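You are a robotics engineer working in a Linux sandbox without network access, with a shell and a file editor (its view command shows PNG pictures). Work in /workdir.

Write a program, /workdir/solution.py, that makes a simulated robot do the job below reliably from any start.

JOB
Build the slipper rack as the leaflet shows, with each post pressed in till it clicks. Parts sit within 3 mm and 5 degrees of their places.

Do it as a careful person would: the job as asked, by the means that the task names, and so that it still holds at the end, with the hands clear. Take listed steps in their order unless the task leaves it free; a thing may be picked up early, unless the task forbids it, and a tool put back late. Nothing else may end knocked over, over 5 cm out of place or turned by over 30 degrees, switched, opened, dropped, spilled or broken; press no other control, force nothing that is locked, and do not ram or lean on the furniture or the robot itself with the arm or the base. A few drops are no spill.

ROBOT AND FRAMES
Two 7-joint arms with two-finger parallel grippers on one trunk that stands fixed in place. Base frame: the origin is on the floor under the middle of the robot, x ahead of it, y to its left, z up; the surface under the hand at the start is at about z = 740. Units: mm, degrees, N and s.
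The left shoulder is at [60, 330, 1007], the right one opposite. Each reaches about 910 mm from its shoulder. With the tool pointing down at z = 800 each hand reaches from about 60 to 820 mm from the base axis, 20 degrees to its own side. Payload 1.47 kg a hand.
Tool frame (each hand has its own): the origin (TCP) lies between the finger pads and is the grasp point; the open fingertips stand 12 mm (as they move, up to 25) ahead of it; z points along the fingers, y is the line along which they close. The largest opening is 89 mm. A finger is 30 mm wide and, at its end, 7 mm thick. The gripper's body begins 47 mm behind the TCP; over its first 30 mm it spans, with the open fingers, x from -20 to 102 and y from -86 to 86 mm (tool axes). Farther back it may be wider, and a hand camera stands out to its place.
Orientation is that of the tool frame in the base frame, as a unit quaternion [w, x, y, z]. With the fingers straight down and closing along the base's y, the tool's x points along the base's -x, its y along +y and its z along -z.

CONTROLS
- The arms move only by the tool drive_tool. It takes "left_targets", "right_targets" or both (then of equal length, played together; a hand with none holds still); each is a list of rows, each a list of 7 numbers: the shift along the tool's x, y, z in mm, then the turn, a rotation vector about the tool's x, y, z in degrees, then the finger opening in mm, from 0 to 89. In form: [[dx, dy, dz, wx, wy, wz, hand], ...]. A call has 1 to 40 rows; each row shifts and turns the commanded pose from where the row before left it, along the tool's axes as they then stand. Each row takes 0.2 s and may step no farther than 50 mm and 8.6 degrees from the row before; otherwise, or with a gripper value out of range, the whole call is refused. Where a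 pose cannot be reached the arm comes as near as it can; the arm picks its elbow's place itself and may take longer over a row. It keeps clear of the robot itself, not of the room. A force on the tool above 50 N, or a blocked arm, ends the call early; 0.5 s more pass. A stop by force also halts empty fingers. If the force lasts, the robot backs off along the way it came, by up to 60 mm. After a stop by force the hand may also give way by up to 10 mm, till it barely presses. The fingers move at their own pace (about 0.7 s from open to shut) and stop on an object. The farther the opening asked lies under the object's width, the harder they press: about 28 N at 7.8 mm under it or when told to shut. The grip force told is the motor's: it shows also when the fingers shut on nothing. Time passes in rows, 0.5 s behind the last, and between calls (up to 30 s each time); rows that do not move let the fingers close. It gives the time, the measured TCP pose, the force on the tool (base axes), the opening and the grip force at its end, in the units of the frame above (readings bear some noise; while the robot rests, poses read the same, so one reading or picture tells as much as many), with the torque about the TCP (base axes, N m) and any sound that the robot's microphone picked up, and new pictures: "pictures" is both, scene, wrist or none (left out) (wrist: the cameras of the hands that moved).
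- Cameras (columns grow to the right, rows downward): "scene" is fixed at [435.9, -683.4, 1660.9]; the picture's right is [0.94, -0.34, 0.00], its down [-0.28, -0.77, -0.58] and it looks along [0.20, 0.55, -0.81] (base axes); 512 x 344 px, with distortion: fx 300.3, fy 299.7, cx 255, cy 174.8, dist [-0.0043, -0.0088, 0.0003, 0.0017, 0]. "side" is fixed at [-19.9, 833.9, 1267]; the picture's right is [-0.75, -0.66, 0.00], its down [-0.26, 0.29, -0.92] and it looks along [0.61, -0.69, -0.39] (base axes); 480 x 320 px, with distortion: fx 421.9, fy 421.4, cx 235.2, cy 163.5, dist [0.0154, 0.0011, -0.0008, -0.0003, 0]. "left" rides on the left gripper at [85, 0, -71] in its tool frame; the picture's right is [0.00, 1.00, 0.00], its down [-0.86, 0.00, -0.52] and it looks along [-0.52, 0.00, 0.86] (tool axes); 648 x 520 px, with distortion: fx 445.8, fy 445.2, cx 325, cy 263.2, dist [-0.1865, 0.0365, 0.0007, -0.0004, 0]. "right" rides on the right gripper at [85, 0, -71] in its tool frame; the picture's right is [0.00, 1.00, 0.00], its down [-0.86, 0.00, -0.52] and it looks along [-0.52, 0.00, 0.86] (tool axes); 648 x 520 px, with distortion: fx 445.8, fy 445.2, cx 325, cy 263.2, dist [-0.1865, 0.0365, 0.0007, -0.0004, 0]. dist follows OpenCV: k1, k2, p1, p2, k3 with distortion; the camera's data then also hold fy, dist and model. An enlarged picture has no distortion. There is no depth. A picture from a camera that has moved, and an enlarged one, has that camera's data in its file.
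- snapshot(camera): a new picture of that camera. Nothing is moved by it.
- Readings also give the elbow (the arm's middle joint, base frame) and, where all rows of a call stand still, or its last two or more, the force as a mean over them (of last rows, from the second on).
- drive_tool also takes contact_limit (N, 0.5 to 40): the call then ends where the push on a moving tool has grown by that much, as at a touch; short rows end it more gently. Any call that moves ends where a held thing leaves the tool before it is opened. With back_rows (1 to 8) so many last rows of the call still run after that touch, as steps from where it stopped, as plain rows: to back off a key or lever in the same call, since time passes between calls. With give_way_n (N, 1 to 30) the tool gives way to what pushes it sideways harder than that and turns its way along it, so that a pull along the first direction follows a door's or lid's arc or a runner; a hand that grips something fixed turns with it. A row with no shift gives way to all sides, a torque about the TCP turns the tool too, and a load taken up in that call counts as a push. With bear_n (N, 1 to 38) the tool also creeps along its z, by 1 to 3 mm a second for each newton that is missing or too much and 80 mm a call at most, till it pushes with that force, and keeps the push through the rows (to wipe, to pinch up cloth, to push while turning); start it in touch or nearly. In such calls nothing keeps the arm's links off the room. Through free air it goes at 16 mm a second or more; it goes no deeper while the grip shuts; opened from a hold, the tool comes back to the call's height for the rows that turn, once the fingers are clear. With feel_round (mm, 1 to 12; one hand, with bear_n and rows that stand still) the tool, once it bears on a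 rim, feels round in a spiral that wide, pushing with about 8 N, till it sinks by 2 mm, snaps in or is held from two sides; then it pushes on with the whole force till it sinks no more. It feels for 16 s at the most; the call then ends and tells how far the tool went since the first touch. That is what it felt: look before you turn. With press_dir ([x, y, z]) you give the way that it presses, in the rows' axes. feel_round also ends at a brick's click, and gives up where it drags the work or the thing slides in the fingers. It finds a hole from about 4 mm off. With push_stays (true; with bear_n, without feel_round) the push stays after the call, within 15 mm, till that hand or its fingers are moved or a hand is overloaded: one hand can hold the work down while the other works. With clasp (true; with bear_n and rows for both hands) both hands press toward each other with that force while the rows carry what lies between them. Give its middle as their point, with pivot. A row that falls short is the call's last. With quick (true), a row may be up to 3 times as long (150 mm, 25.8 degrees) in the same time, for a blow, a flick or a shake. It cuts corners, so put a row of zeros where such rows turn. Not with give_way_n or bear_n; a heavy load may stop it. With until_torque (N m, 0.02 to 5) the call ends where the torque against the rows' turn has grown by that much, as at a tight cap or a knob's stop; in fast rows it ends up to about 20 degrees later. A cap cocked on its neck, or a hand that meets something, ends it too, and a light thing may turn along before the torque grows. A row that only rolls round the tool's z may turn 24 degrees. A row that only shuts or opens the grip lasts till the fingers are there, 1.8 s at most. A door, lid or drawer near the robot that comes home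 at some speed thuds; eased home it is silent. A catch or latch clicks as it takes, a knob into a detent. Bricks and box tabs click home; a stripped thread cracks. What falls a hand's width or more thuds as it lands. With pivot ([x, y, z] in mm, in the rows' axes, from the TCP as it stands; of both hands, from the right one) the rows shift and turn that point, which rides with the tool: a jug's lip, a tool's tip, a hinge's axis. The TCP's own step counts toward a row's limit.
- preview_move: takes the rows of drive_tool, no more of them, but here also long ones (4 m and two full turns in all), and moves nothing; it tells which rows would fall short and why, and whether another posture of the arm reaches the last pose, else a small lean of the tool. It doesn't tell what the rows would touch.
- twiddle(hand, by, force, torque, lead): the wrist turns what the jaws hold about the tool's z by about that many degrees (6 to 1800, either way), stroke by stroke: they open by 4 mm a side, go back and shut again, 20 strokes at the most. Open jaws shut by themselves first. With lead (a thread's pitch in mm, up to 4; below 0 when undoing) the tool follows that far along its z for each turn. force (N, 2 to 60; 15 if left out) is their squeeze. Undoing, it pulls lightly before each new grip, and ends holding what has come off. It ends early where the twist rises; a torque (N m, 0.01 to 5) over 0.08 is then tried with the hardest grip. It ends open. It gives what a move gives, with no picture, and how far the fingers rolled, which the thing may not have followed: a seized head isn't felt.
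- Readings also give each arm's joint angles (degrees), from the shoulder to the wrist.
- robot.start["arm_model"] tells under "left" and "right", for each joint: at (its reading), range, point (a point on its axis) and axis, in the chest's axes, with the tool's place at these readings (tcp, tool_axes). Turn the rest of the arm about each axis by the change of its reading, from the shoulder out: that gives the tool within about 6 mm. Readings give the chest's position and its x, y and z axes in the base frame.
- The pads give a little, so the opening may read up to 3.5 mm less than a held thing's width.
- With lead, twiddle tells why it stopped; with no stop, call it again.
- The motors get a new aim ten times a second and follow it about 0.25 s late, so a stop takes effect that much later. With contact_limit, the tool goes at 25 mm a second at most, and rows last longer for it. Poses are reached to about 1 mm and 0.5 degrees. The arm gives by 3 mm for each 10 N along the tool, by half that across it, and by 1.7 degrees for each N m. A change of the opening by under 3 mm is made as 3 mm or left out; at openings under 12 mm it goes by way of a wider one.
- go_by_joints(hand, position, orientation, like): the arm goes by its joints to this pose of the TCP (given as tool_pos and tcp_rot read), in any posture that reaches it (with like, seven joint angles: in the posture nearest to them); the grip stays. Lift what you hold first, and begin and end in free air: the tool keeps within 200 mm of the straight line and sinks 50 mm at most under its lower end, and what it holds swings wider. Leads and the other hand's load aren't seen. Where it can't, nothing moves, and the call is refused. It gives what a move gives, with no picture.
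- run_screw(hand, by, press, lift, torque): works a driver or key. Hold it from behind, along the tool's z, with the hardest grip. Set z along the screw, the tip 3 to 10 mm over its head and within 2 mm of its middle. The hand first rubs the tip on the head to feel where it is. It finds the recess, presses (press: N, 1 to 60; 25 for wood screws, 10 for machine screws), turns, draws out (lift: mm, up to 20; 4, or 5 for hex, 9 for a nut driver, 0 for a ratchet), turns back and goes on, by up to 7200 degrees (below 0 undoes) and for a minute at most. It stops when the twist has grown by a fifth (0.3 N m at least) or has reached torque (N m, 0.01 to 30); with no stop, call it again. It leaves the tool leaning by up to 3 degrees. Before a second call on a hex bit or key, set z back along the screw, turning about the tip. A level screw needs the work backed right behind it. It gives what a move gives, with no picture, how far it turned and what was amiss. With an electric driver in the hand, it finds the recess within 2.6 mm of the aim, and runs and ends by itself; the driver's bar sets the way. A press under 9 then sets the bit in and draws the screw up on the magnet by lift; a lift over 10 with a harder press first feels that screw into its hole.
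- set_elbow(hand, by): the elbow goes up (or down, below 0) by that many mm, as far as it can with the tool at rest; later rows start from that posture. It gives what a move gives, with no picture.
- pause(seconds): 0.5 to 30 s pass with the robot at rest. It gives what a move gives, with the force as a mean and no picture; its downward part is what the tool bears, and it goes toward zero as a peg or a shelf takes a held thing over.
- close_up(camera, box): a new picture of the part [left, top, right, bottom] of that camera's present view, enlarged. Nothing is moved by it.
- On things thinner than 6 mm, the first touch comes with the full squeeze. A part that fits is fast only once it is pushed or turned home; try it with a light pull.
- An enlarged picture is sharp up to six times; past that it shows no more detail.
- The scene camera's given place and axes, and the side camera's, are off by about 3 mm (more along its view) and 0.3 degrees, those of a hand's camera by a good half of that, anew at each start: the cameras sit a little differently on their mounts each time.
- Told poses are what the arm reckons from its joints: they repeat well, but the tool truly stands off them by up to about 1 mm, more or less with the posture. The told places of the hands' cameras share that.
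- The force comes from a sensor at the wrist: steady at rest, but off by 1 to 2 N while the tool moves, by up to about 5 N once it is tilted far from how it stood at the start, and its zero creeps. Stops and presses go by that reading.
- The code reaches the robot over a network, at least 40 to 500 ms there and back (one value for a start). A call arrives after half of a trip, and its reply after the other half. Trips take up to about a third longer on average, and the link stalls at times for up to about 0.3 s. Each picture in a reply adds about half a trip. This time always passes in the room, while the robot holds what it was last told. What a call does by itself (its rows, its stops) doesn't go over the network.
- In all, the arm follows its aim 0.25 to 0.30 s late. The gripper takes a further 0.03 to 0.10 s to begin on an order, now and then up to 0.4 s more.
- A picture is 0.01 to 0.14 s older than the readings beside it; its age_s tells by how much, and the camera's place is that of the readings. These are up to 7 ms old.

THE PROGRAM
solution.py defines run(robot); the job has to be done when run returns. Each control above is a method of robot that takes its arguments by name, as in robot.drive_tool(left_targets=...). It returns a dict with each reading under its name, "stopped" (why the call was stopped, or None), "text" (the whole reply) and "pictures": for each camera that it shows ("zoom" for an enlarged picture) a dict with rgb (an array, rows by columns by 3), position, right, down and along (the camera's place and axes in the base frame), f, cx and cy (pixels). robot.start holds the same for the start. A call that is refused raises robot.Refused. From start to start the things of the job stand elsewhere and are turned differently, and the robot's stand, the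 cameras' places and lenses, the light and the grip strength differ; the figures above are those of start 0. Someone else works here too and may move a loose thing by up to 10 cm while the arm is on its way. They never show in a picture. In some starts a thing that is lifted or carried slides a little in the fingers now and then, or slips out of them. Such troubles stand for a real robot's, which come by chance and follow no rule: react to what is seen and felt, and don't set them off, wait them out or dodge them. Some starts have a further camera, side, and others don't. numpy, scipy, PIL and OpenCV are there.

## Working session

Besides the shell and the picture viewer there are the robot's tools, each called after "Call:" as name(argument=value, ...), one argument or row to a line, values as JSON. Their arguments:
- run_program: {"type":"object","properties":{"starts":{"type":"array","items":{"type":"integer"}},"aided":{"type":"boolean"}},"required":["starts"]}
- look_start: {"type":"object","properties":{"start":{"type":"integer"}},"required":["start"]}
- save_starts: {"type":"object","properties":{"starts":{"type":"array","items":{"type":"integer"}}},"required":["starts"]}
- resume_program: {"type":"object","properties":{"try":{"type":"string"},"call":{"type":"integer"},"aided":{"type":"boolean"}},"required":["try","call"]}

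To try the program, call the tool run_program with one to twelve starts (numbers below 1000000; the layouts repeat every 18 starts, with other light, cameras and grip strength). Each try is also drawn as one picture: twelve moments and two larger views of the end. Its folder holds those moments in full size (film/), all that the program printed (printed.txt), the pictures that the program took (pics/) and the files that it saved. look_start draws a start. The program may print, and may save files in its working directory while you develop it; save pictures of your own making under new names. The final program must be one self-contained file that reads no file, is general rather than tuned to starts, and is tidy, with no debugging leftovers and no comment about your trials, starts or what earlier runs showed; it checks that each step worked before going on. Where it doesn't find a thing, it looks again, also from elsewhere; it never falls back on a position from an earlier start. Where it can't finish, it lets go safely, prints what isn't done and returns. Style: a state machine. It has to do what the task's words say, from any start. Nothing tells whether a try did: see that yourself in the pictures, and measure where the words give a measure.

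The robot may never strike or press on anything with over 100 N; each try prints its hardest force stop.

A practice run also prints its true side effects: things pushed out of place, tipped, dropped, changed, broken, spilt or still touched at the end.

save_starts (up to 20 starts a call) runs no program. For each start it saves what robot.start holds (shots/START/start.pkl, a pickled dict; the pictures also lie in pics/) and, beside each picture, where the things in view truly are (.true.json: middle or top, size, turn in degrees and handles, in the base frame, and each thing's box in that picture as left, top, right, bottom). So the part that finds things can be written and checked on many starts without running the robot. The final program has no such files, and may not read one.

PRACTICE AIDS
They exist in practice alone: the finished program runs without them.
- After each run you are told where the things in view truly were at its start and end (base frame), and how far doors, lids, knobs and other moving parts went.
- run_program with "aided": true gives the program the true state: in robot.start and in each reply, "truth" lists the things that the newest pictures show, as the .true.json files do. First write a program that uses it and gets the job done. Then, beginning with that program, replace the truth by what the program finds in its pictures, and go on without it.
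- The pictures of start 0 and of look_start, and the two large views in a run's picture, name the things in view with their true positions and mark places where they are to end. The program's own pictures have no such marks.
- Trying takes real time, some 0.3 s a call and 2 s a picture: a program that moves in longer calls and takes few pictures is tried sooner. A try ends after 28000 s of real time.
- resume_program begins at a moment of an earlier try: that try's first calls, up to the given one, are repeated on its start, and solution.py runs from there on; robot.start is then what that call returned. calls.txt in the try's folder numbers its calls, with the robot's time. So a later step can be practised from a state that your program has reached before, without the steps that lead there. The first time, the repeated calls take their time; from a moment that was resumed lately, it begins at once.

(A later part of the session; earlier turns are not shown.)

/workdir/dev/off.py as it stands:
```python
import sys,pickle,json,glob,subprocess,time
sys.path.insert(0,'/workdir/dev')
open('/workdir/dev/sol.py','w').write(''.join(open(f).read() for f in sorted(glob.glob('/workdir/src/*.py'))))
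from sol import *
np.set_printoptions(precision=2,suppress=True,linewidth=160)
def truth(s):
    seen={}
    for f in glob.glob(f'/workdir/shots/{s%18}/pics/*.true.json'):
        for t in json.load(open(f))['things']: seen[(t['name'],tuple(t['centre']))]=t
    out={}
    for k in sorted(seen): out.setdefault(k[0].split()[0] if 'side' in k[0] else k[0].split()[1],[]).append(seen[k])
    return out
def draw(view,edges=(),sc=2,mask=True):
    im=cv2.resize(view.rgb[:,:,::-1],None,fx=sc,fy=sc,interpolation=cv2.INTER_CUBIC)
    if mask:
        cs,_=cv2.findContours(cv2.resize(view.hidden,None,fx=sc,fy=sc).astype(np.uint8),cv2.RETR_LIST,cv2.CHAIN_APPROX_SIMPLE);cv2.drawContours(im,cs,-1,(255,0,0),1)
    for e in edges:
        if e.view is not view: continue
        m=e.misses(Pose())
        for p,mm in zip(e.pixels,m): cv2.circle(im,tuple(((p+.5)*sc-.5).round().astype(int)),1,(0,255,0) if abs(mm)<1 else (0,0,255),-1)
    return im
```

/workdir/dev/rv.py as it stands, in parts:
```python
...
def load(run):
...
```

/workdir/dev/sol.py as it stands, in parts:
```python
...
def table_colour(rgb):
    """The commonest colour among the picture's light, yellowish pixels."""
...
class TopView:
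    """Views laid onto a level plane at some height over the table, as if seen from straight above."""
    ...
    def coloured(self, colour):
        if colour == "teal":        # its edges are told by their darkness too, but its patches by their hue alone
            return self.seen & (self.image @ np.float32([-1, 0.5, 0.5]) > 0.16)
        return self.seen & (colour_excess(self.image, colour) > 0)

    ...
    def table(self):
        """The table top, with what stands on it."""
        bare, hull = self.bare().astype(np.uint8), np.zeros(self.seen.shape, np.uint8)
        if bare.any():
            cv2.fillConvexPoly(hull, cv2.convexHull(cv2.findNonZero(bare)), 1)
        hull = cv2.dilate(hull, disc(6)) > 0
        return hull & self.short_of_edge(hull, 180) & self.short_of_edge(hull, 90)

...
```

Call:
run_program(
  starts=[46,47,48,49,50,51,52,53,54,55,61,62],
)

```text
start 46: the program ran to its end; ended at 1225 s after 503 calls; force stops 0; side effects: none; picture: runs/020_start46/film.png
truly, at the start (base frame, mm): rack base middle [665.0, 82.0, 753.0], turned 111.0 degrees; teal side piece middle [441.0, 380.0, 761.0], turned 1.0 degrees; teal side piece middle [547.0, 534.0, 761.0], turned 168.0 degrees; shelf rod middle [625.0, -146.0, 762.0], turned 90.0 degrees; shelf rod middle [625.0, -184.0, 762.0], turned 90.0 degrees; shelf rod middle [625.0, -226.0, 762.0], turned 90.0 degrees; pink side piece middle [868.0, 544.0, 754.0], turned -93.0 degrees; pink side piece middle [635.0, 499.0, 754.0], turned -163.0 degrees; shelf rod middle [625.0, -266.0, 762.0], turned 90.0 degrees; shelf rod middle [625.0, -304.0, 762.0], turned 90.0 degrees; shelf rod middle [625.0, -344.0, 762.0], turned 90.0 degrees; rack post middle [720.0,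 470.0, 799.0], turned -90.0 degrees; rack post middle [720.0, 420.0, 799.0], turned -90.0 degrees; rack post middle [720.0, 370.0, 799.0], turned -90.0 degrees; rack post middle [720.0, 320.0, 799.0], turned -90.0 degrees; rack post middle [770.0, 470.0, 799.0], turned -90.0 degrees
truly, at the end (base frame, mm): rack base middle [516.0, 106.0, 753.0], turned 90.0 degrees; teal side piece middle [515.0, -44.0, 862.0], turned 90.0 degrees; teal side piece middle [517.0, 256.0, 862.0], turned -90.0 degrees; shelf rod middle [558.0, 106.0, 865.0], turned 180.0 degrees; shelf rod middle [516.0, 105.0, 865.0], turned 180.0 degrees; shelf rod middle [474.0, 105.0, 865.0], turned 180.0 degrees; pink side piece middle [517.0, 256.0, 972.0], turned -90.0 degrees; pink side piece middle [516.0, -44.0, 972.0], turned 90.0 degrees; shelf rod middle [559.0, 106.0, 982.0], turned 180.0 degrees; shelf rod middle [517.0, 107.0, 982.0], turned 180.0 degrees; shelf rod middle [475.0, 105.0, 982.0], turned 180.0 degrees; rack post middle [591.0, -44.0, 805.0], turned -170.0 degrees; rack post middle [592.0, 256.0, 805.0], turned -150.0 degrees; rack post middle [440.0, -44.0, 922.0], turned -130.0 degrees; rack post middle [441.0, -44.0, 805.0], turned -90.0 degrees; rack post middle [442.0, 256.0, 805.0], turned -150.0 degrees
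The rack is built.

start 47: the program ran to its end; ended at 1164 s after 526 calls; force stops 0; side effects: none; picture: runs/020_start47/film.png
truly, at the start (base frame, mm): rack base middle [553.0, 60.0, 753.0], turned -88.0 degrees; teal side piece middle [429.0, 342.0, 761.0], turned -7.0 degrees; teal side piece middle [485.0, 345.0, 761.0], turned 0.0 degrees; shelf rod middle [575.0, -196.0, 762.0], turned 90.0 degrees; shelf rod middle [575.0, -234.0, 762.0], turned 90.0 degrees; shelf rod middle [575.0, -276.0, 762.0], turned 90.0 degrees; pink side piece middle [539.0, 349.0, 754.0], turned -2.0 degrees; pink side piece middle [603.0, 342.0, 754.0], turned -1.0 degrees; shelf rod middle [575.0, -316.0, 762.0], turned 90.0 degrees; shelf rod middle [575.0, -354.0, 762.0], turned 90.0 degrees; shelf rod middle [575.0, -394.0, 762.0], turned 90.0 degrees; rack post middle [670.0, 420.0, 799.0], turned -90.0 degrees; rack post middle [670.0, 370.0, 799.0], turned -90.0 degrees; rack post middle [670.0, 320.0, 799.0], turned -90.0 degrees; rack post middle [670.0, 270.0, 799.0], turned -90.0 degrees; rack post middle [720.0, 420.0, 799.0], turned -90.0 degrees
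truly, at the end (base frame, mm): rack base middle [467.0, 35.0, 753.0], turned -90.0 degrees; teal side piece middle [468.0, -115.0, 862.0], turned 91.0 degrees; teal side piece middle [466.0, 185.0, 862.0], turned -90.0 degrees; shelf rod middle [509.0, 36.0, 865.0], turned -179.0 degrees; shelf rod middle [467.0, 34.0, 865.0], turned -179.0 degrees; shelf rod middle [425.0, 34.0, 865.0], turned -179.0 degrees; pink side piece middle [468.0, -116.0, 972.0], turned 91.0 degrees; pink side piece middle [465.0, 185.0, 972.0], turned -89.0 degrees; shelf rod middle [508.0, 35.0, 982.0], turned -179.0 degrees; shelf rod middle [466.0, 34.0, 982.0], turned -179.0 degrees; shelf rod middle [424.0, 34.0, 982.0], turned -179.0 degrees; rack post middle [391.0, 184.0, 805.0], turned -129.0 degrees; rack post middle [544.0, -114.0, 805.0], turned -169.0 degrees; rack post middle [394.0, -116.0, 805.0], turned 171.0 degrees; rack post middle [541.0, 186.0, 805.0], turned -110.0 degrees; rack post middle [391.0, 184.0, 922.0], turned -130.0 degrees
Trouble: the base slipped out of the fingers.
The rack is built.

start 48: the program ran to its end; ended at 1133 s after 510 calls; force stops 0; side effects: none; picture: runs/020_start48/film.png
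truly, at the start (base frame, mm): rack base middle [637.0, 158.0, 753.0], turned 81.0 degrees; teal side piece middle [432.0, 196.0, 761.0], turned -42.0 degrees; teal side piece middle [606.0, 542.0, 761.0], turned -7.0 degrees; shelf rod middle [575.0, -96.0, 762.0], turned 90.0 degrees; shelf rod middle [575.0, -134.0, 762.0], turned 90.0 degrees; shelf rod middle [575.0, -176.0, 762.0], turned 90.0 degrees; pink side piece middle [475.0, 535.0, 754.0], turned -93.0 degrees; pink side piece middle [845.0, 421.0, 754.0], turned 26.0 degrees; shelf rod middle [575.0, -216.0, 762.0], turned 90.0 degrees; shelf rod middle [575.0, -254.0, 762.0], turned 90.0 degrees; shelf rod middle [575.0, -294.0, 762.0], turned 90.0 degrees; rack post middle [670.0, 520.0, 799.0], turned -90.0 degrees; rack post middle [670.0, 470.0, 799.0], turned -90.0 degrees; rack post middle [670.0, 420.0, 799.0], turned -90.0 degrees; rack post middle [670.0, 370.0, 799.0], turned -90.0 degrees; rack post middle [720.0, 520.0, 799.0], turned -90.0 degrees
truly, at the end (base frame, mm): rack base middle [468.0, 156.0, 753.0], turned 90.0 degrees; teal side piece middle [467.0, 306.0, 862.0], turned -90.0 degrees; teal side piece middle [468.0, 6.0, 862.0], turned 90.0 degrees; shelf rod middle [510.0, 155.0, 865.0], turned -180.0 degrees; shelf rod middle [468.0, 157.0, 865.0], turned -180.0 degrees; shelf rod middle [426.0, 157.0, 865.0], turned -180.0 degrees; pink side piece middle [468.0, 5.0, 972.0], turned 90.0 degrees; pink side piece middle [468.0, 306.0, 972.0], turned -90.0 degrees; shelf rod middle [510.0, 155.0, 982.0], turned -180.0 degrees; shelf rod middle [468.0, 156.0, 982.0], turned -180.0 degrees; shelf rod middle [426.0, 156.0, 982.0], turned 180.0 degrees; rack post middle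 [543.0, 6.0, 805.0], turned -170.0 degrees; rack post middle [393.0, 6.0, 805.0], turned -170.0 degrees; rack post middle [542.0, 306.0, 922.0], turned -110.0 degrees; rack post middle [543.0, 6.0, 922.0], turned -169.0 degrees; rack post middle [543.0, 306.0, 805.0], turned -130.0 degrees
The rack is built.

start 49: the program ran to its end; ended at 426 s after 170 calls; force stops 0; side effects: none; picture: runs/020_start49/film.png
truly, at the start (base frame, mm): rack base middle [582.0, 11.0, 753.0], turned -85.0 degrees; teal side piece middle [436.0, 159.0, 761.0], turned 8.0 degrees; teal side piece middle [746.0, 523.0, 761.0], turned 105.0 degrees; shelf rod middle [575.0, -196.0, 762.0], turned 90.0 degrees; shelf rod middle [575.0, -234.0, 762.0], turned 90.0 degrees; shelf rod middle [575.0, -276.0, 762.0], turned 90.0 degrees; pink side piece middle [463.0, 394.0, 754.0], turned 152.0 degrees; pink side piece middle [566.0, 309.0, 754.0], turned -12.0 degrees; shelf rod middle [575.0, -316.0, 762.0], turned 90.0 degrees; shelf rod middle [575.0, -354.0, 762.0], turned 90.0 degrees; shelf rod middle [575.0, -394.0, 762.0], turned 90.0 degrees; rack post middle [670.0, 420.0, 799.0], turned -90.0 degrees; rack post middle [670.0, 370.0, 799.0], turned -90.0 degrees; rack post middle [670.0, 320.0, 799.0], turned -90.0 degrees; rack post middle [670.0, 270.0, 799.0], turned -90.0 degrees; rack post middle [720.0, 420.0, 799.0], turned -90.0 degrees
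truly, at the end (base frame, mm): rack base middle [582.0, 11.0, 753.0], turned -85.0 degrees; teal side piece middle [436.0, 159.0, 761.0], turned 8.0 degrees; teal side piece middle [746.0, 523.0, 761.0], turned 105.0 degrees; shelf rod middle [575.0, -196.0, 762.0], turned 90.0 degrees; shelf rod middle [575.0, -234.0, 762.0], turned 90.0 degrees; shelf rod middle [575.0, -276.0, 762.0], turned 90.0 degrees; pink side piece middle [463.0, 394.0, 754.0], turned 152.0 degrees; pink side piece middle [566.0, 309.0, 754.0], turned -12.0 degrees; shelf rod middle [575.0, -316.0, 762.0], turned 90.0 degrees; shelf rod middle [575.0, -354.0, 762.0], turned 90.0 degrees; shelf rod middle [575.0, -394.0, 762.0], turned 90.0 degrees; rack post middle [670.0, 420.0, 799.0], turned -90.0 degrees; rack post middle [670.0, 370.0, 799.0], turned -90.0 degrees; rack post middle [670.0, 320.0, 799.0], turned -90.0 degrees; rack post middle [670.0, 270.0, 799.0], turned -90.0 degrees; rack post middle [720.0, 420.0, 799.0], turned -90.0 degrees
Trouble: the base is not to be seen.
Trouble: the base is not to be seen.
Trouble: the base is not to be seen.
Trouble: the base is not to be seen.
Trouble: the base is not to be seen.
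Trouble: the base is not to be seen.
Trouble: the base is not to be seen.
Trouble: the base is not to be seen.
Trouble: the base is not to be seen.
Trouble: the base is not to be seen.
Trouble: the base is not to be seen.
Not done: 8 x post not in place, 6 x rod not in place, 2 x teal not in place, 2 x pink not in place.

start 50: the program ran to its end; ended at 1079 s after 484 calls; force stops 0; side effects: none; picture: runs/020_start50/film.png
truly, at the start (base frame, mm): rack base middle [621.0, 110.0, 753.0], turned -151.0 degrees; teal side piece middle [470.0, 433.0, 761.0], turned -178.0 degrees; teal side piece middle [536.0, 484.0, 761.0], turned 2.0 degrees; shelf rod middle [625.0, -96.0, 762.0], turned 90.0 degrees; shelf rod middle [625.0, -134.0, 762.0], turned 90.0 degrees; shelf rod middle [625.0, -176.0, 762.0], turned 90.0 degrees; pink side piece middle [590.0, 445.0, 754.0], turned 0.0 degrees; pink side piece middle [640.0, 538.0, 754.0], turned 180.0 degrees; shelf rod middle [625.0, -216.0, 762.0], turned 90.0 degrees; shelf rod middle [625.0, -254.0, 762.0], turned 90.0 degrees; shelf rod middle [625.0, -294.0, 762.0], turned 90.0 degrees; rack post middle [720.0, 520.0, 799.0], turned -90.0 degrees; rack post middle [720.0, 470.0, 799.0], turned -90.0 degrees; rack post middle [720.0, 420.0, 799.0], turned -90.0 degrees; rack post middle [720.0, 370.0, 799.0], turned -90.0 degrees; rack post middle [770.0, 520.0, 799.0], turned -90.0 degrees
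truly, at the end (base frame, mm): rack base middle [523.0, 122.0, 753.0], turned 90.0 degrees; teal side piece middle [524.0, -28.0, 862.0], turned 90.0 degrees; teal side piece middle [523.0, 272.0, 862.0], turned -90.0 degrees; shelf rod middle [565.0, 123.0, 865.0], turned -180.0 degrees; shelf rod middle [523.0, 121.0, 865.0], turned -180.0 degrees; shelf rod middle [481.0, 121.0, 865.0], turned -180.0 degrees; pink side piece middle [523.0, -28.0, 972.0], turned 90.0 degrees; pink side piece middle [522.0, 272.0, 972.0], turned -90.0 degrees; shelf rod middle [565.0, 123.0, 982.0], turned -180.0 degrees; shelf rod middle [522.0, 121.0, 982.0], turned -180.0 degrees; shelf rod middle [481.0, 123.0, 982.0], turned -180.0 degrees; rack post middle [449.0, -28.0, 805.0], turned -150.0 degrees; rack post middle [599.0, -28.0, 805.0], turned -170.0 degrees; rack post middle [598.0, 272.0, 805.0], turned -150.0 degrees; rack post middle [448.0, 272.0, 805.0], turned -90.0 degrees; rack post middle [448.0, 272.0, 922.0], turned -110.0 degrees
The rack is built.

start 51: the program ran to its end; ended at 1094 s after 498 calls; force stops 0; side effects: none; picture: runs/020_start51/film.png
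truly, at the start (base frame, mm): rack base middle [644.0, 40.0, 753.0], turned 38.0 degrees; teal side piece middle [469.0, 378.0, 761.0], turned 170.0 degrees; teal side piece middle [540.0, 328.0, 761.0], turned -1.0 degrees; shelf rod middle [625.0, -196.0, 762.0], turned 90.0 degrees; shelf rod middle [625.0, -234.0, 762.0], turned 90.0 degrees; shelf rod middle [625.0, -276.0, 762.0], turned 90.0 degrees; pink side piece middle [617.0, 355.0, 754.0], turned -14.0 degrees; pink side piece middle [837.0, 528.0, 754.0], turned 99.0 degrees; shelf rod middle [625.0, -316.0, 762.0], turned 90.0 degrees; shelf rod middle [625.0, -354.0, 762.0], turned 90.0 degrees; shelf rod middle [625.0, -394.0, 762.0], turned 90.0 degrees; rack post middle [720.0, 420.0, 799.0], turned -90.0 degrees; rack post middle [720.0, 370.0, 799.0], turned -90.0 degrees; rack post middle [720.0, 320.0, 799.0], turned -90.0 degrees; rack post middle [720.0, 270.0, 799.0], turned -90.0 degrees; rack post middle [770.0, 420.0, 799.0], turned -90.0 degrees
truly, at the end (base frame, mm): rack base middle [516.0, 49.0, 753.0], turned -90.0 degrees; teal side piece middle [516.0, 200.0, 862.0], turned -90.0 degrees; teal side piece middle [516.0, -101.0, 862.0], turned 90.0 degrees; shelf rod middle [558.0, 50.0, 865.0], turned 180.0 degrees; shelf rod middle [516.0, 49.0, 865.0], turned 180.0 degrees; shelf rod middle [474.0, 50.0, 865.0], turned 180.0 degrees; pink side piece middle [516.0, -101.0, 972.0], turned 90.0 degrees; pink side piece middle [515.0, 200.0, 972.0], turned -90.0 degrees; shelf rod middle [558.0, 49.0, 982.0], turned -180.0 degrees; shelf rod middle [515.0, 48.0, 982.0], turned -180.0 degrees; shelf rod middle [473.0, 48.0, 982.0], turned -180.0 degrees; rack post middle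 [441.0, 199.0, 805.0], turned -120.0 degrees; rack post middle [441.0, -101.0, 805.0], turned 168.0 degrees; rack post middle [591.0, -100.0, 805.0], turned -170.0 degrees; rack post middle [591.0, 200.0, 805.0], turned -89.0 degrees; rack post middle [441.0, 199.0, 922.0], turned -110.0 degrees
The rack is built.

start 52: the program ran to its end; ended at 1174 s after 490 calls; force stops 0; side effects: none; picture: runs/020_start52/film.png
truly, at the start (base frame, mm): rack base middle [644.0, 21.0, 753.0], turned 168.0 degrees; teal side piece middle [462.0, 285.0, 761.0], turned 179.0 degrees; teal side piece middle [514.0, 338.0, 761.0], turned 2.0 degrees; shelf rod middle [625.0, -246.0, 762.0], turned 90.0 degrees; shelf rod middle [625.0, -284.0, 762.0], turned 90.0 degrees; shelf rod middle [625.0, -326.0, 762.0], turned 90.0 degrees; pink side piece middle [603.0, 286.0, 754.0], turned 1.0 degrees; pink side piece middle [660.0, 293.0, 754.0], turned -177.0 degrees; shelf rod middle [625.0, -366.0, 762.0], turned 90.0 degrees; shelf rod middle [625.0, -404.0, 762.0], turned 90.0 degrees; shelf rod middle [625.0, -444.0, 762.0], turned 90.0 degrees; rack post middle [720.0, 370.0, 799.0], turned -90.0 degrees; rack post middle [720.0, 320.0, 799.0], turned -90.0 degrees; rack post middle [720.0, 270.0, 799.0], turned -90.0 degrees; rack post middle [720.0, 220.0, 799.0], turned -90.0 degrees; rack post middle [770.0, 370.0, 799.0], turned -90.0 degrees
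truly, at the end (base frame, mm): rack base middle [517.0, 9.0, 753.0], turned 90.0 degrees; teal side piece middle [518.0, -142.0, 862.0], turned 90.0 degrees; teal side piece middle [517.0, 159.0, 862.0], turned -90.0 degrees; shelf rod middle [560.0, 8.0, 865.0], turned -180.0 degrees; shelf rod middle [518.0, 9.0, 865.0], turned -180.0 degrees; shelf rod middle [475.0, 8.0, 865.0], turned -180.0 degrees; pink side piece middle [518.0, -142.0, 972.0], turned 90.0 degrees; pink side piece middle [517.0, 159.0, 972.0], turned -90.0 degrees; shelf rod middle [559.0, 8.0, 982.0], turned 180.0 degrees; shelf rod middle [517.0, 7.0, 982.0], turned -180.0 degrees; shelf rod middle [475.0, 7.0, 982.0], turned -180.0 degrees; rack post middle [592.0, 159.0, 805.0], turned -110.0 degrees; rack post middle [443.0, -142.0, 805.0], turned 169.0 degrees; rack post middle [442.0, 158.0, 805.0], turned -109.0 degrees; rack post middle [593.0, -141.0, 805.0], turned -171.0 degrees; rack post middle [442.0, 159.0, 922.0], turned -109.0 degrees
The rack is built.

start 53: the program ran to its end; ended at 1162 s after 496 calls; force stops 0; side effects: none; picture: runs/020_start53/film.png
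truly, at the start (base frame, mm): rack base middle [573.0, 40.0, 753.0], turned 25.0 degrees; teal side piece middle [405.0, 302.0, 761.0], turned 12.0 degrees; teal side piece middle [482.0, 384.0, 761.0], turned 5.0 degrees; shelf rod middle [575.0, -196.0, 762.0], turned 90.0 degrees; shelf rod middle [575.0, -234.0, 762.0], turned 90.0 degrees; shelf rod middle [575.0, -276.0, 762.0], turned 90.0 degrees; pink side piece middle [543.0, 356.0, 754.0], turned 5.0 degrees; pink side piece middle [615.0, 302.0, 754.0], turned -3.0 degrees; shelf rod middle [575.0, -316.0, 762.0], turned 90.0 degrees; shelf rod middle [575.0, -354.0, 762.0], turned 90.0 degrees; shelf rod middle [575.0, -394.0, 762.0], turned 90.0 degrees; rack post middle [670.0, 420.0, 799.0], turned -90.0 degrees; rack post middle [670.0, 370.0, 799.0], turned -90.0 degrees; rack post middle [670.0, 320.0, 799.0], turned -90.0 degrees; rack post middle [670.0, 270.0, 799.0], turned -90.0 degrees; rack post middle [720.0, 420.0, 799.0], turned -90.0 degrees
truly, at the end (base frame, mm): rack base middle [516.0, 43.0, 753.0], turned -108.0 degrees; teal side piece middle [471.0, -100.0, 862.0], turned 72.0 degrees; teal side piece middle [561.0, 186.0, 862.0], turned -107.0 degrees; shelf rod middle [556.0, 31.0, 865.0], turned 162.0 degrees; shelf rod middle [516.0, 43.0, 865.0], turned 162.0 degrees; shelf rod middle [475.0, 56.0, 865.0], turned 162.0 degrees; pink side piece middle [561.0, 186.0, 972.0], turned -107.0 degrees; pink side piece middle [470.0, -100.0, 972.0], turned 73.0 degrees; shelf rod middle [555.0, 31.0, 982.0], turned 162.0 degrees; shelf rod middle [515.0, 42.0, 982.0], turned 163.0 degrees; shelf rod middle [476.0, 55.0, 982.0], turned 162.0 degrees; rack post middle [633.0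, 163.0, 805.0], turned -108.0 degrees; rack post middle [399.0, -77.0, 805.0], turned 172.0 degrees; rack post middle [490.0, 209.0, 805.0], turned -107.0 degrees; rack post middle [542.0, -123.0, 805.0], turned -87.0 degrees; rack post middle [490.0, 209.0, 922.0], turned -104.0 degrees
The rack is built.

start 54: the program ran to its end; ended at 1767 s after 736 calls; force stops 0; side effects: none; picture: runs/020_start54/film.png
truly, at the start (base frame, mm): rack base middle [619.0, -156.0, 753.0], turned 173.0 degrees; teal side piece middle [472.0, 203.0, 761.0], turned 179.0 degrees; teal side piece middle [574.0, 218.0, 761.0], turned 0.0 degrees; shelf rod middle [625.0, -296.0, 762.0], turned 90.0 degrees; shelf rod middle [625.0, -334.0, 762.0], turned 90.0 degrees; shelf rod middle [625.0, -376.0, 762.0], turned 90.0 degrees; pink side piece middle [599.0, 417.0, 754.0], turned -111.0 degrees; pink side piece middle [639.0, 144.0, 754.0], turned -167.0 degrees; shelf rod middle [625.0, -416.0, 762.0], turned 90.0 degrees; shelf rod middle [625.0, -454.0, 762.0], turned 90.0 degrees; shelf rod middle [625.0, -494.0, 762.0], turned 90.0 degrees; rack post middle [720.0, 320.0, 799.0], turned -90.0 degrees; rack post middle [720.0, 270.0, 799.0], turned -90.0 degrees; rack post middle [720.0, 220.0, 799.0], turned -90.0 degrees; rack post middle [720.0, 170.0, 799.0], turned -90.0 degrees; rack post middle [770.0, 320.0, 799.0], turned -90.0 degrees
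truly, at the end (base frame, mm): rack base middle [516.0, 68.0, 753.0], turned 90.0 degrees; teal side piece middle [516.0, -82.0, 862.0], turned 90.0 degrees; teal side piece middle [516.0, 218.0, 862.0], turned -90.0 degrees; shelf rod middle [558.0, 68.0, 865.0], turned -180.0 degrees; shelf rod middle [516.0, 67.0, 865.0], turned 180.0 degrees; shelf rod middle [474.0, 67.0, 865.0], turned 180.0 degrees; pink side piece middle [516.0, 218.0, 972.0], turned -90.0 degrees; pink side piece middle [516.0, -82.0, 972.0], turned 90.0 degrees; shelf rod middle [558.0, 68.0, 982.0], turned -180.0 degrees; shelf rod middle [516.0, 68.0, 982.0], turned -180.0 degrees; shelf rod middle [619.0, -467.0, 767.0], turned -73.0 degrees; rack post middle [441.0, -82.0, 805.0], turned -90.0 degrees; rack post middle [441.0, -82.0, 922.0], turned -130.0 degrees; rack post middle [441.0, 218.0, 805.0], turned -69.0 degrees; rack post middle [591.0, -82.0, 805.0], turned -88.0 degrees; rack post middle [591.0, 218.0, 805.0], turned -67.0 degrees
Trouble: the base slipped out of the fingers.
Trouble: the pink slipped out of the fingers.
Trouble: the pink slipped out of the fingers.
Trouble: the rod slipped out of the fingers.
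Trouble: a rod is not to be seen.
Trouble: a rod is not to be seen.
Trouble: no rod can be taken to its place.
Trouble: no rod can be taken to its place.
Trouble: no rod can be taken to its place.
Trouble: no rod can be taken to its place.
Trouble: no rod can be taken to its place.
Trouble: no rod can be taken to its place.
Trouble: no rod can be taken to its place.
Trouble: no rod can be taken to its place.
Not done: 1 x rod not in place.

start 55: the program ran to its end; ended at 1219 s after 496 calls; force stops 0; side effects: none; picture: runs/020_start55/film.png
truly, at the start (base frame, mm): rack base middle [600.0, 58.0, 753.0], turned -96.0 degrees; teal side piece middle [405.0, 366.0, 761.0], turned -7.0 degrees; teal side piece middle [438.0, 96.0, 761.0], turned 164.0 degrees; shelf rod middle [575.0, -196.0, 762.0], turned 90.0 degrees; shelf rod middle [575.0, -234.0, 762.0], turned 90.0 degrees; shelf rod middle [575.0, -276.0, 762.0], turned 90.0 degrees; pink side piece middle [548.0, 333.0, 754.0], turned 40.0 degrees; pink side piece middle [774.0, 475.0, 754.0], turned -98.0 degrees; shelf rod middle [575.0, -316.0, 762.0], turned 90.0 degrees; shelf rod middle [575.0, -354.0, 762.0], turned 90.0 degrees; shelf rod middle [575.0, -394.0, 762.0], turned 90.0 degrees; rack post middle [670.0, 420.0, 799.0], turned -90.0 degrees; rack post middle [670.0, 370.0, 799.0], turned -90.0 degrees; rack post middle [670.0, 320.0, 799.0], turned -90.0 degrees; rack post middle [670.0, 270.0, 799.0], turned -90.0 degrees; rack post middle [720.0, 420.0, 799.0], turned -90.0 degrees
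truly, at the end (base frame, mm): rack base middle [476.0, 60.0, 753.0], turned -90.0 degrees; teal side piece middle [476.0, -90.0, 862.0], turned 90.0 degrees; teal side piece middle [476.0, 210.0, 862.0], turned -90.0 degrees; shelf rod middle [518.0, 60.0, 865.0], turned 180.0 degrees; shelf rod middle [476.0, 59.0, 865.0], turned 180.0 degrees; shelf rod middle [434.0, 59.0, 865.0], turned 180.0 degrees; pink side piece middle [476.0, -91.0, 972.0], turned 90.0 degrees; pink side piece middle [477.0, 210.0, 972.0], turned -90.0 degrees; shelf rod middle [519.0, 59.0, 982.0], turned 180.0 degrees; shelf rod middle [477.0, 59.0, 982.0], turned 180.0 degrees; shelf rod middle [435.0, 60.0, 982.0], turned 180.0 degrees; rack post middle [550.0, -91.0, 805.0], turned -170.0 degrees; rack post middle [401.0, 210.0, 805.0], turned -150.0 degrees; rack post middle [401.0, -90.0, 922.0], turned -150.0 degrees; rack post middle [551.0, 209.0, 805.0], turned -50.0 degrees; rack post middle [400.0, -90.0, 805.0], turned 170.0 degrees
The rack is built.

start 61: the program ran to its end; ended at 1089 s after 508 calls; force stops 0; side effects: none; picture: runs/020_start61/film.png
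truly, at the start (base frame, mm): rack base middle [581.0, 98.0, 753.0], turned -109.0 degrees; teal side piece middle [479.0, 446.0, 761.0], turned 7.0 degrees; teal side piece middle [663.0, 473.0, 761.0], turned -175.0 degrees; shelf rod middle [625.0, -146.0, 762.0], turned 90.0 degrees; shelf rod middle [625.0, -184.0, 762.0], turned 90.0 degrees; shelf rod middle [625.0, -226.0, 762.0], turned 90.0 degrees; pink side piece middle [569.0, 397.0, 754.0], turned -2.0 degrees; pink side piece middle [867.0, 420.0, 754.0], turned 0.0 degrees; shelf rod middle [625.0, -266.0, 762.0], turned 90.0 degrees; shelf rod middle [625.0, -304.0, 762.0], turned 90.0 degrees; shelf rod middle [625.0, -344.0, 762.0], turned 90.0 degrees; rack post middle [720.0, 470.0, 799.0], turned -90.0 degrees; rack post middle [720.0, 420.0, 799.0], turned -90.0 degrees; rack post middle [720.0, 370.0, 799.0], turned -90.0 degrees; rack post middle [720.0, 320.0, 799.0], turned -90.0 degrees; rack post middle [770.0, 470.0, 799.0], turned -90.0 degrees
truly, at the end (base frame, mm): rack base middle [524.0, 81.0, 753.0], turned -90.0 degrees; teal side piece middle [524.0, -70.0, 862.0], turned 90.0 degrees; teal side piece middle [525.0, 231.0, 862.0], turned -90.0 degrees; shelf rod middle [567.0, 80.0, 865.0], turned 180.0 degrees; shelf rod middle [525.0, 80.0, 865.0], turned 180.0 degrees; shelf rod middle [483.0, 80.0, 865.0], turned 180.0 degrees; pink side piece middle [525.0, -69.0, 972.0], turned 90.0 degrees; pink side piece middle [526.0, 231.0, 972.0], turned -90.0 degrees; shelf rod middle [567.0, 80.0, 982.0], turned 180.0 degrees; shelf rod middle [525.0, 81.0, 982.0], turned 180.0 degrees; shelf rod middle [483.0, 81.0, 982.0], turned 180.0 degrees; rack post middle [599.0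, -70.0, 805.0], turned -171.0 degrees; rack post middle [449.0, -69.0, 805.0], turned 171.0 degrees; rack post middle [450.0, 231.0, 805.0], turned -150.0 degrees; rack post middle [599.0, -70.0, 922.0], turned -118.0 degrees; rack post middle [600.0, 230.0, 805.0], turned -150.0 degrees
The rack is built.

start 62: the program ran to its end; ended at 1175 s after 497 calls; force stops 0; side effects: none; picture: runs/020_start62/film.png
truly, at the start (base frame, mm): rack base middle [629.0, 39.0, 753.0], turned -113.0 degrees; teal side piece middle [413.0, 223.0, 761.0], turned 11.0 degrees; teal side piece middle [479.0, 346.0, 761.0], turned -2.0 degrees; shelf rod middle [575.0, -196.0, 762.0], turned 90.0 degrees; shelf rod middle [575.0, -234.0, 762.0], turned 90.0 degrees; shelf rod middle [575.0, -276.0, 762.0], turned 90.0 degrees; pink side piece middle [568.0, 359.0, 754.0], turned -4.0 degrees; pink side piece middle [850.0, 367.0, 754.0], turned 166.0 degrees; shelf rod middle [575.0, -316.0, 762.0], turned 90.0 degrees; shelf rod middle [575.0, -354.0, 762.0], turned 90.0 degrees; shelf rod middle [575.0, -394.0, 762.0], turned 90.0 degrees; rack post middle [670.0, 420.0, 799.0], turned -90.0 degrees; rack post middle [670.0, 370.0, 799.0], turned -90.0 degrees; rack post middle [670.0, 320.0, 799.0], turned -90.0 degrees; rack post middle [670.0, 270.0, 799.0], turned -90.0 degrees; rack post middle [720.0, 420.0, 799.0], turned -90.0 degrees
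truly, at the end (base frame, mm): rack base middle [551.0, 45.0, 753.0], turned 48.0 degrees; teal side piece middle [450.0, -66.0, 862.0], turned 48.0 degrees; teal side piece middle [651.0, 157.0, 862.0], turned -132.0 degrees; shelf rod middle [582.0, 17.0, 865.0], turned 138.0 degrees; shelf rod middle [550.0, 45.0, 865.0], turned 138.0 degrees; shelf rod middle [520.0, 73.0, 865.0], turned 138.0 degrees; pink side piece middle [450.0, -66.0, 972.0], turned 48.0 degrees; pink side piece middle [651.0, 157.0, 972.0], turned -132.0 degrees; shelf rod middle [581.0, 17.0, 982.0], turned 138.0 degrees; shelf rod middle [550.0, 46.0, 982.0], turned 138.0 degrees; shelf rod middle [519.0, 74.0, 982.0], turned 138.0 degrees; rack post middle [707.0, 106.0, 922.0], turned -111.0 degrees; rack post middle [707.0, 106.0, 805.0], turned -152.0 degrees; rack post middle [596.0, 207.0, 805.0], turned -112.0 degrees; rack post middle [506.0, -116.0, 805.0], turned -93.0 degrees; rack post middle [596.0, 207.0, 922.0], turned -108.0 degrees
The rack is built.
```

```bash
cd /workdir
for s in 47 54; do grep -B3 "recover.*slipped" runs/020_start$s/log.txt | cut -c1-100,120-215; done; cat > dev/t17.py <<'E'
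from rv import *
V=load('020_start49');W=load('020_start54')
print([table_colour(v.rgb).round() for v in V[:5]])
top=TopView(V[:5],18);a=(np.clip(top.image[...,::-1]*170,0,255)).astype(np.uint8).copy()
for m,c in((TopView(V[:5],0).table(),(0,0,255)),(top.coloured('black'),(255,0,0))):
    cs,_=cv2.findContours(m.astype(np.uint8),cv2.RETR_LIST,cv2.CHAIN_APPROX_SIMPLE);cv2.drawContours(a,cs,-1,c,1)
a=cv2.resize(a[::-1,::-1],(1296,680))
b=np.hstack([V[2].rgb[:,:,::-1],W[-5].rgb[:,:,::-1]])
cv2.imwrite('v/a.png',np.vstack([a,b]))
E
python dev/t17.py
```

```text
    #21 l n13 [553.3  56.5 769. ] h-88.5 l0.1 F [-0.1  0.2  0.1] w 28.8 J 40 34 -12 106 10 42 -66 
    #22 l n1 [552.6  56.3 768.7] h-88.4 l0.3 F [-2.9  0.1  1. ] w 12.8 J 40 34 -12 106 10 42 -66 
    #23 l n6 [553.8  56.2 809.6] h-88.4 l0.3 F [0. 0. 0.] w 0.0 J 41 30 -14 105 10 46 -66 ['stopped ): the held thing left the tool; the commanded pose is now the measured one']
> recover t 65.8 call 23 the base slipped out of the fingers
    #67 l n6 [ 617.8 -154.3  810.1] h-6.6 l9.5 F [-0.1  0.2 -3.7] w 12.8 J 37 62 11 50 -17 61 43 
> set_down t 174.4 call 67
    #68 l n22 [ 603.8 -142.4  904.9] h-6.6 l9.7 F [0.6 0.2 0.6] w 0.0 J 37 51 12 54 -16 68 42 ['stophand): the held thing left the tool; the commanded pose is now the measured one']
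> recover t 176.1 call 68 the base slipped out of the fingers
--
    #446 l n6 [599.8 418.  808.3] h-20.0 l0.3 F [ 0.5 -0.2  0.6] w 17.2 J -2 26 -8 110 5 44 -32 
> find_rack t 1039.0 call 446
    #447 l n35 [599.9 418.5 925.4] h-20.0 l0.3 F [0.6 0.1 0.5] w 0.0 J -2 17 -8 103 3 60 -31 ['stoppand): the held thing left the tool; the commanded pose is now the measured one']
> recover t 1040.6 call 447 the pink slipped out of the fingers
--
    #492 l n13 [606.1 442.8 767.4] h-6.0 l0.2 F [0.2 0.1 1. ] w 31.9 J 28 43 -45 105 40 49 -43 
    #493 l n1 [606.2 442.8 767.7] h-6.0 l0.4 F [0.7 0.1 1.2] w 16.8 J 28 43 -45 105 40 48 -43 
    #494 l n6 [605.7 442.9 807.7] h-6.0 l0.4 F [0.5 0.2 1.1] w 0.0 J 31 40 -49 105 37 53 -41 ['stoppand): the held thing left the tool; the commanded pose is now the measured one']
> recover t 1156.2 call 494 the pink slipped out of the fingers
--
    #587 r n6 [ 623.9 -493.4  809.6] h-0.1 l0.1 F [-0.2 -0.1  0.4] w 12.4 J -30 34 17 98 -12 49 -8 
> find_rack t 1375.6 call 587
    #588 r n30 [ 600.7 -375.8 1124.6] h19.0 l0.2 F [-0.2  0.1  0.3] w 0.0 J -25 17 26 72 -8 93 -19 [pped in row 14 (right hand): the held thing left the tool; the commanded pose is now the measure
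> recover t 1379.1 call 588 the rod slipped out of the fingers
[array([169., 156., 131.], dtype=float32), array([155., 144., 120.], dtype=float32), array([139., 141., 113.], dtype=float32), array([138., 139., 111.], dtype=float32), array([134., 156., 149.], dtype=float32)]
```

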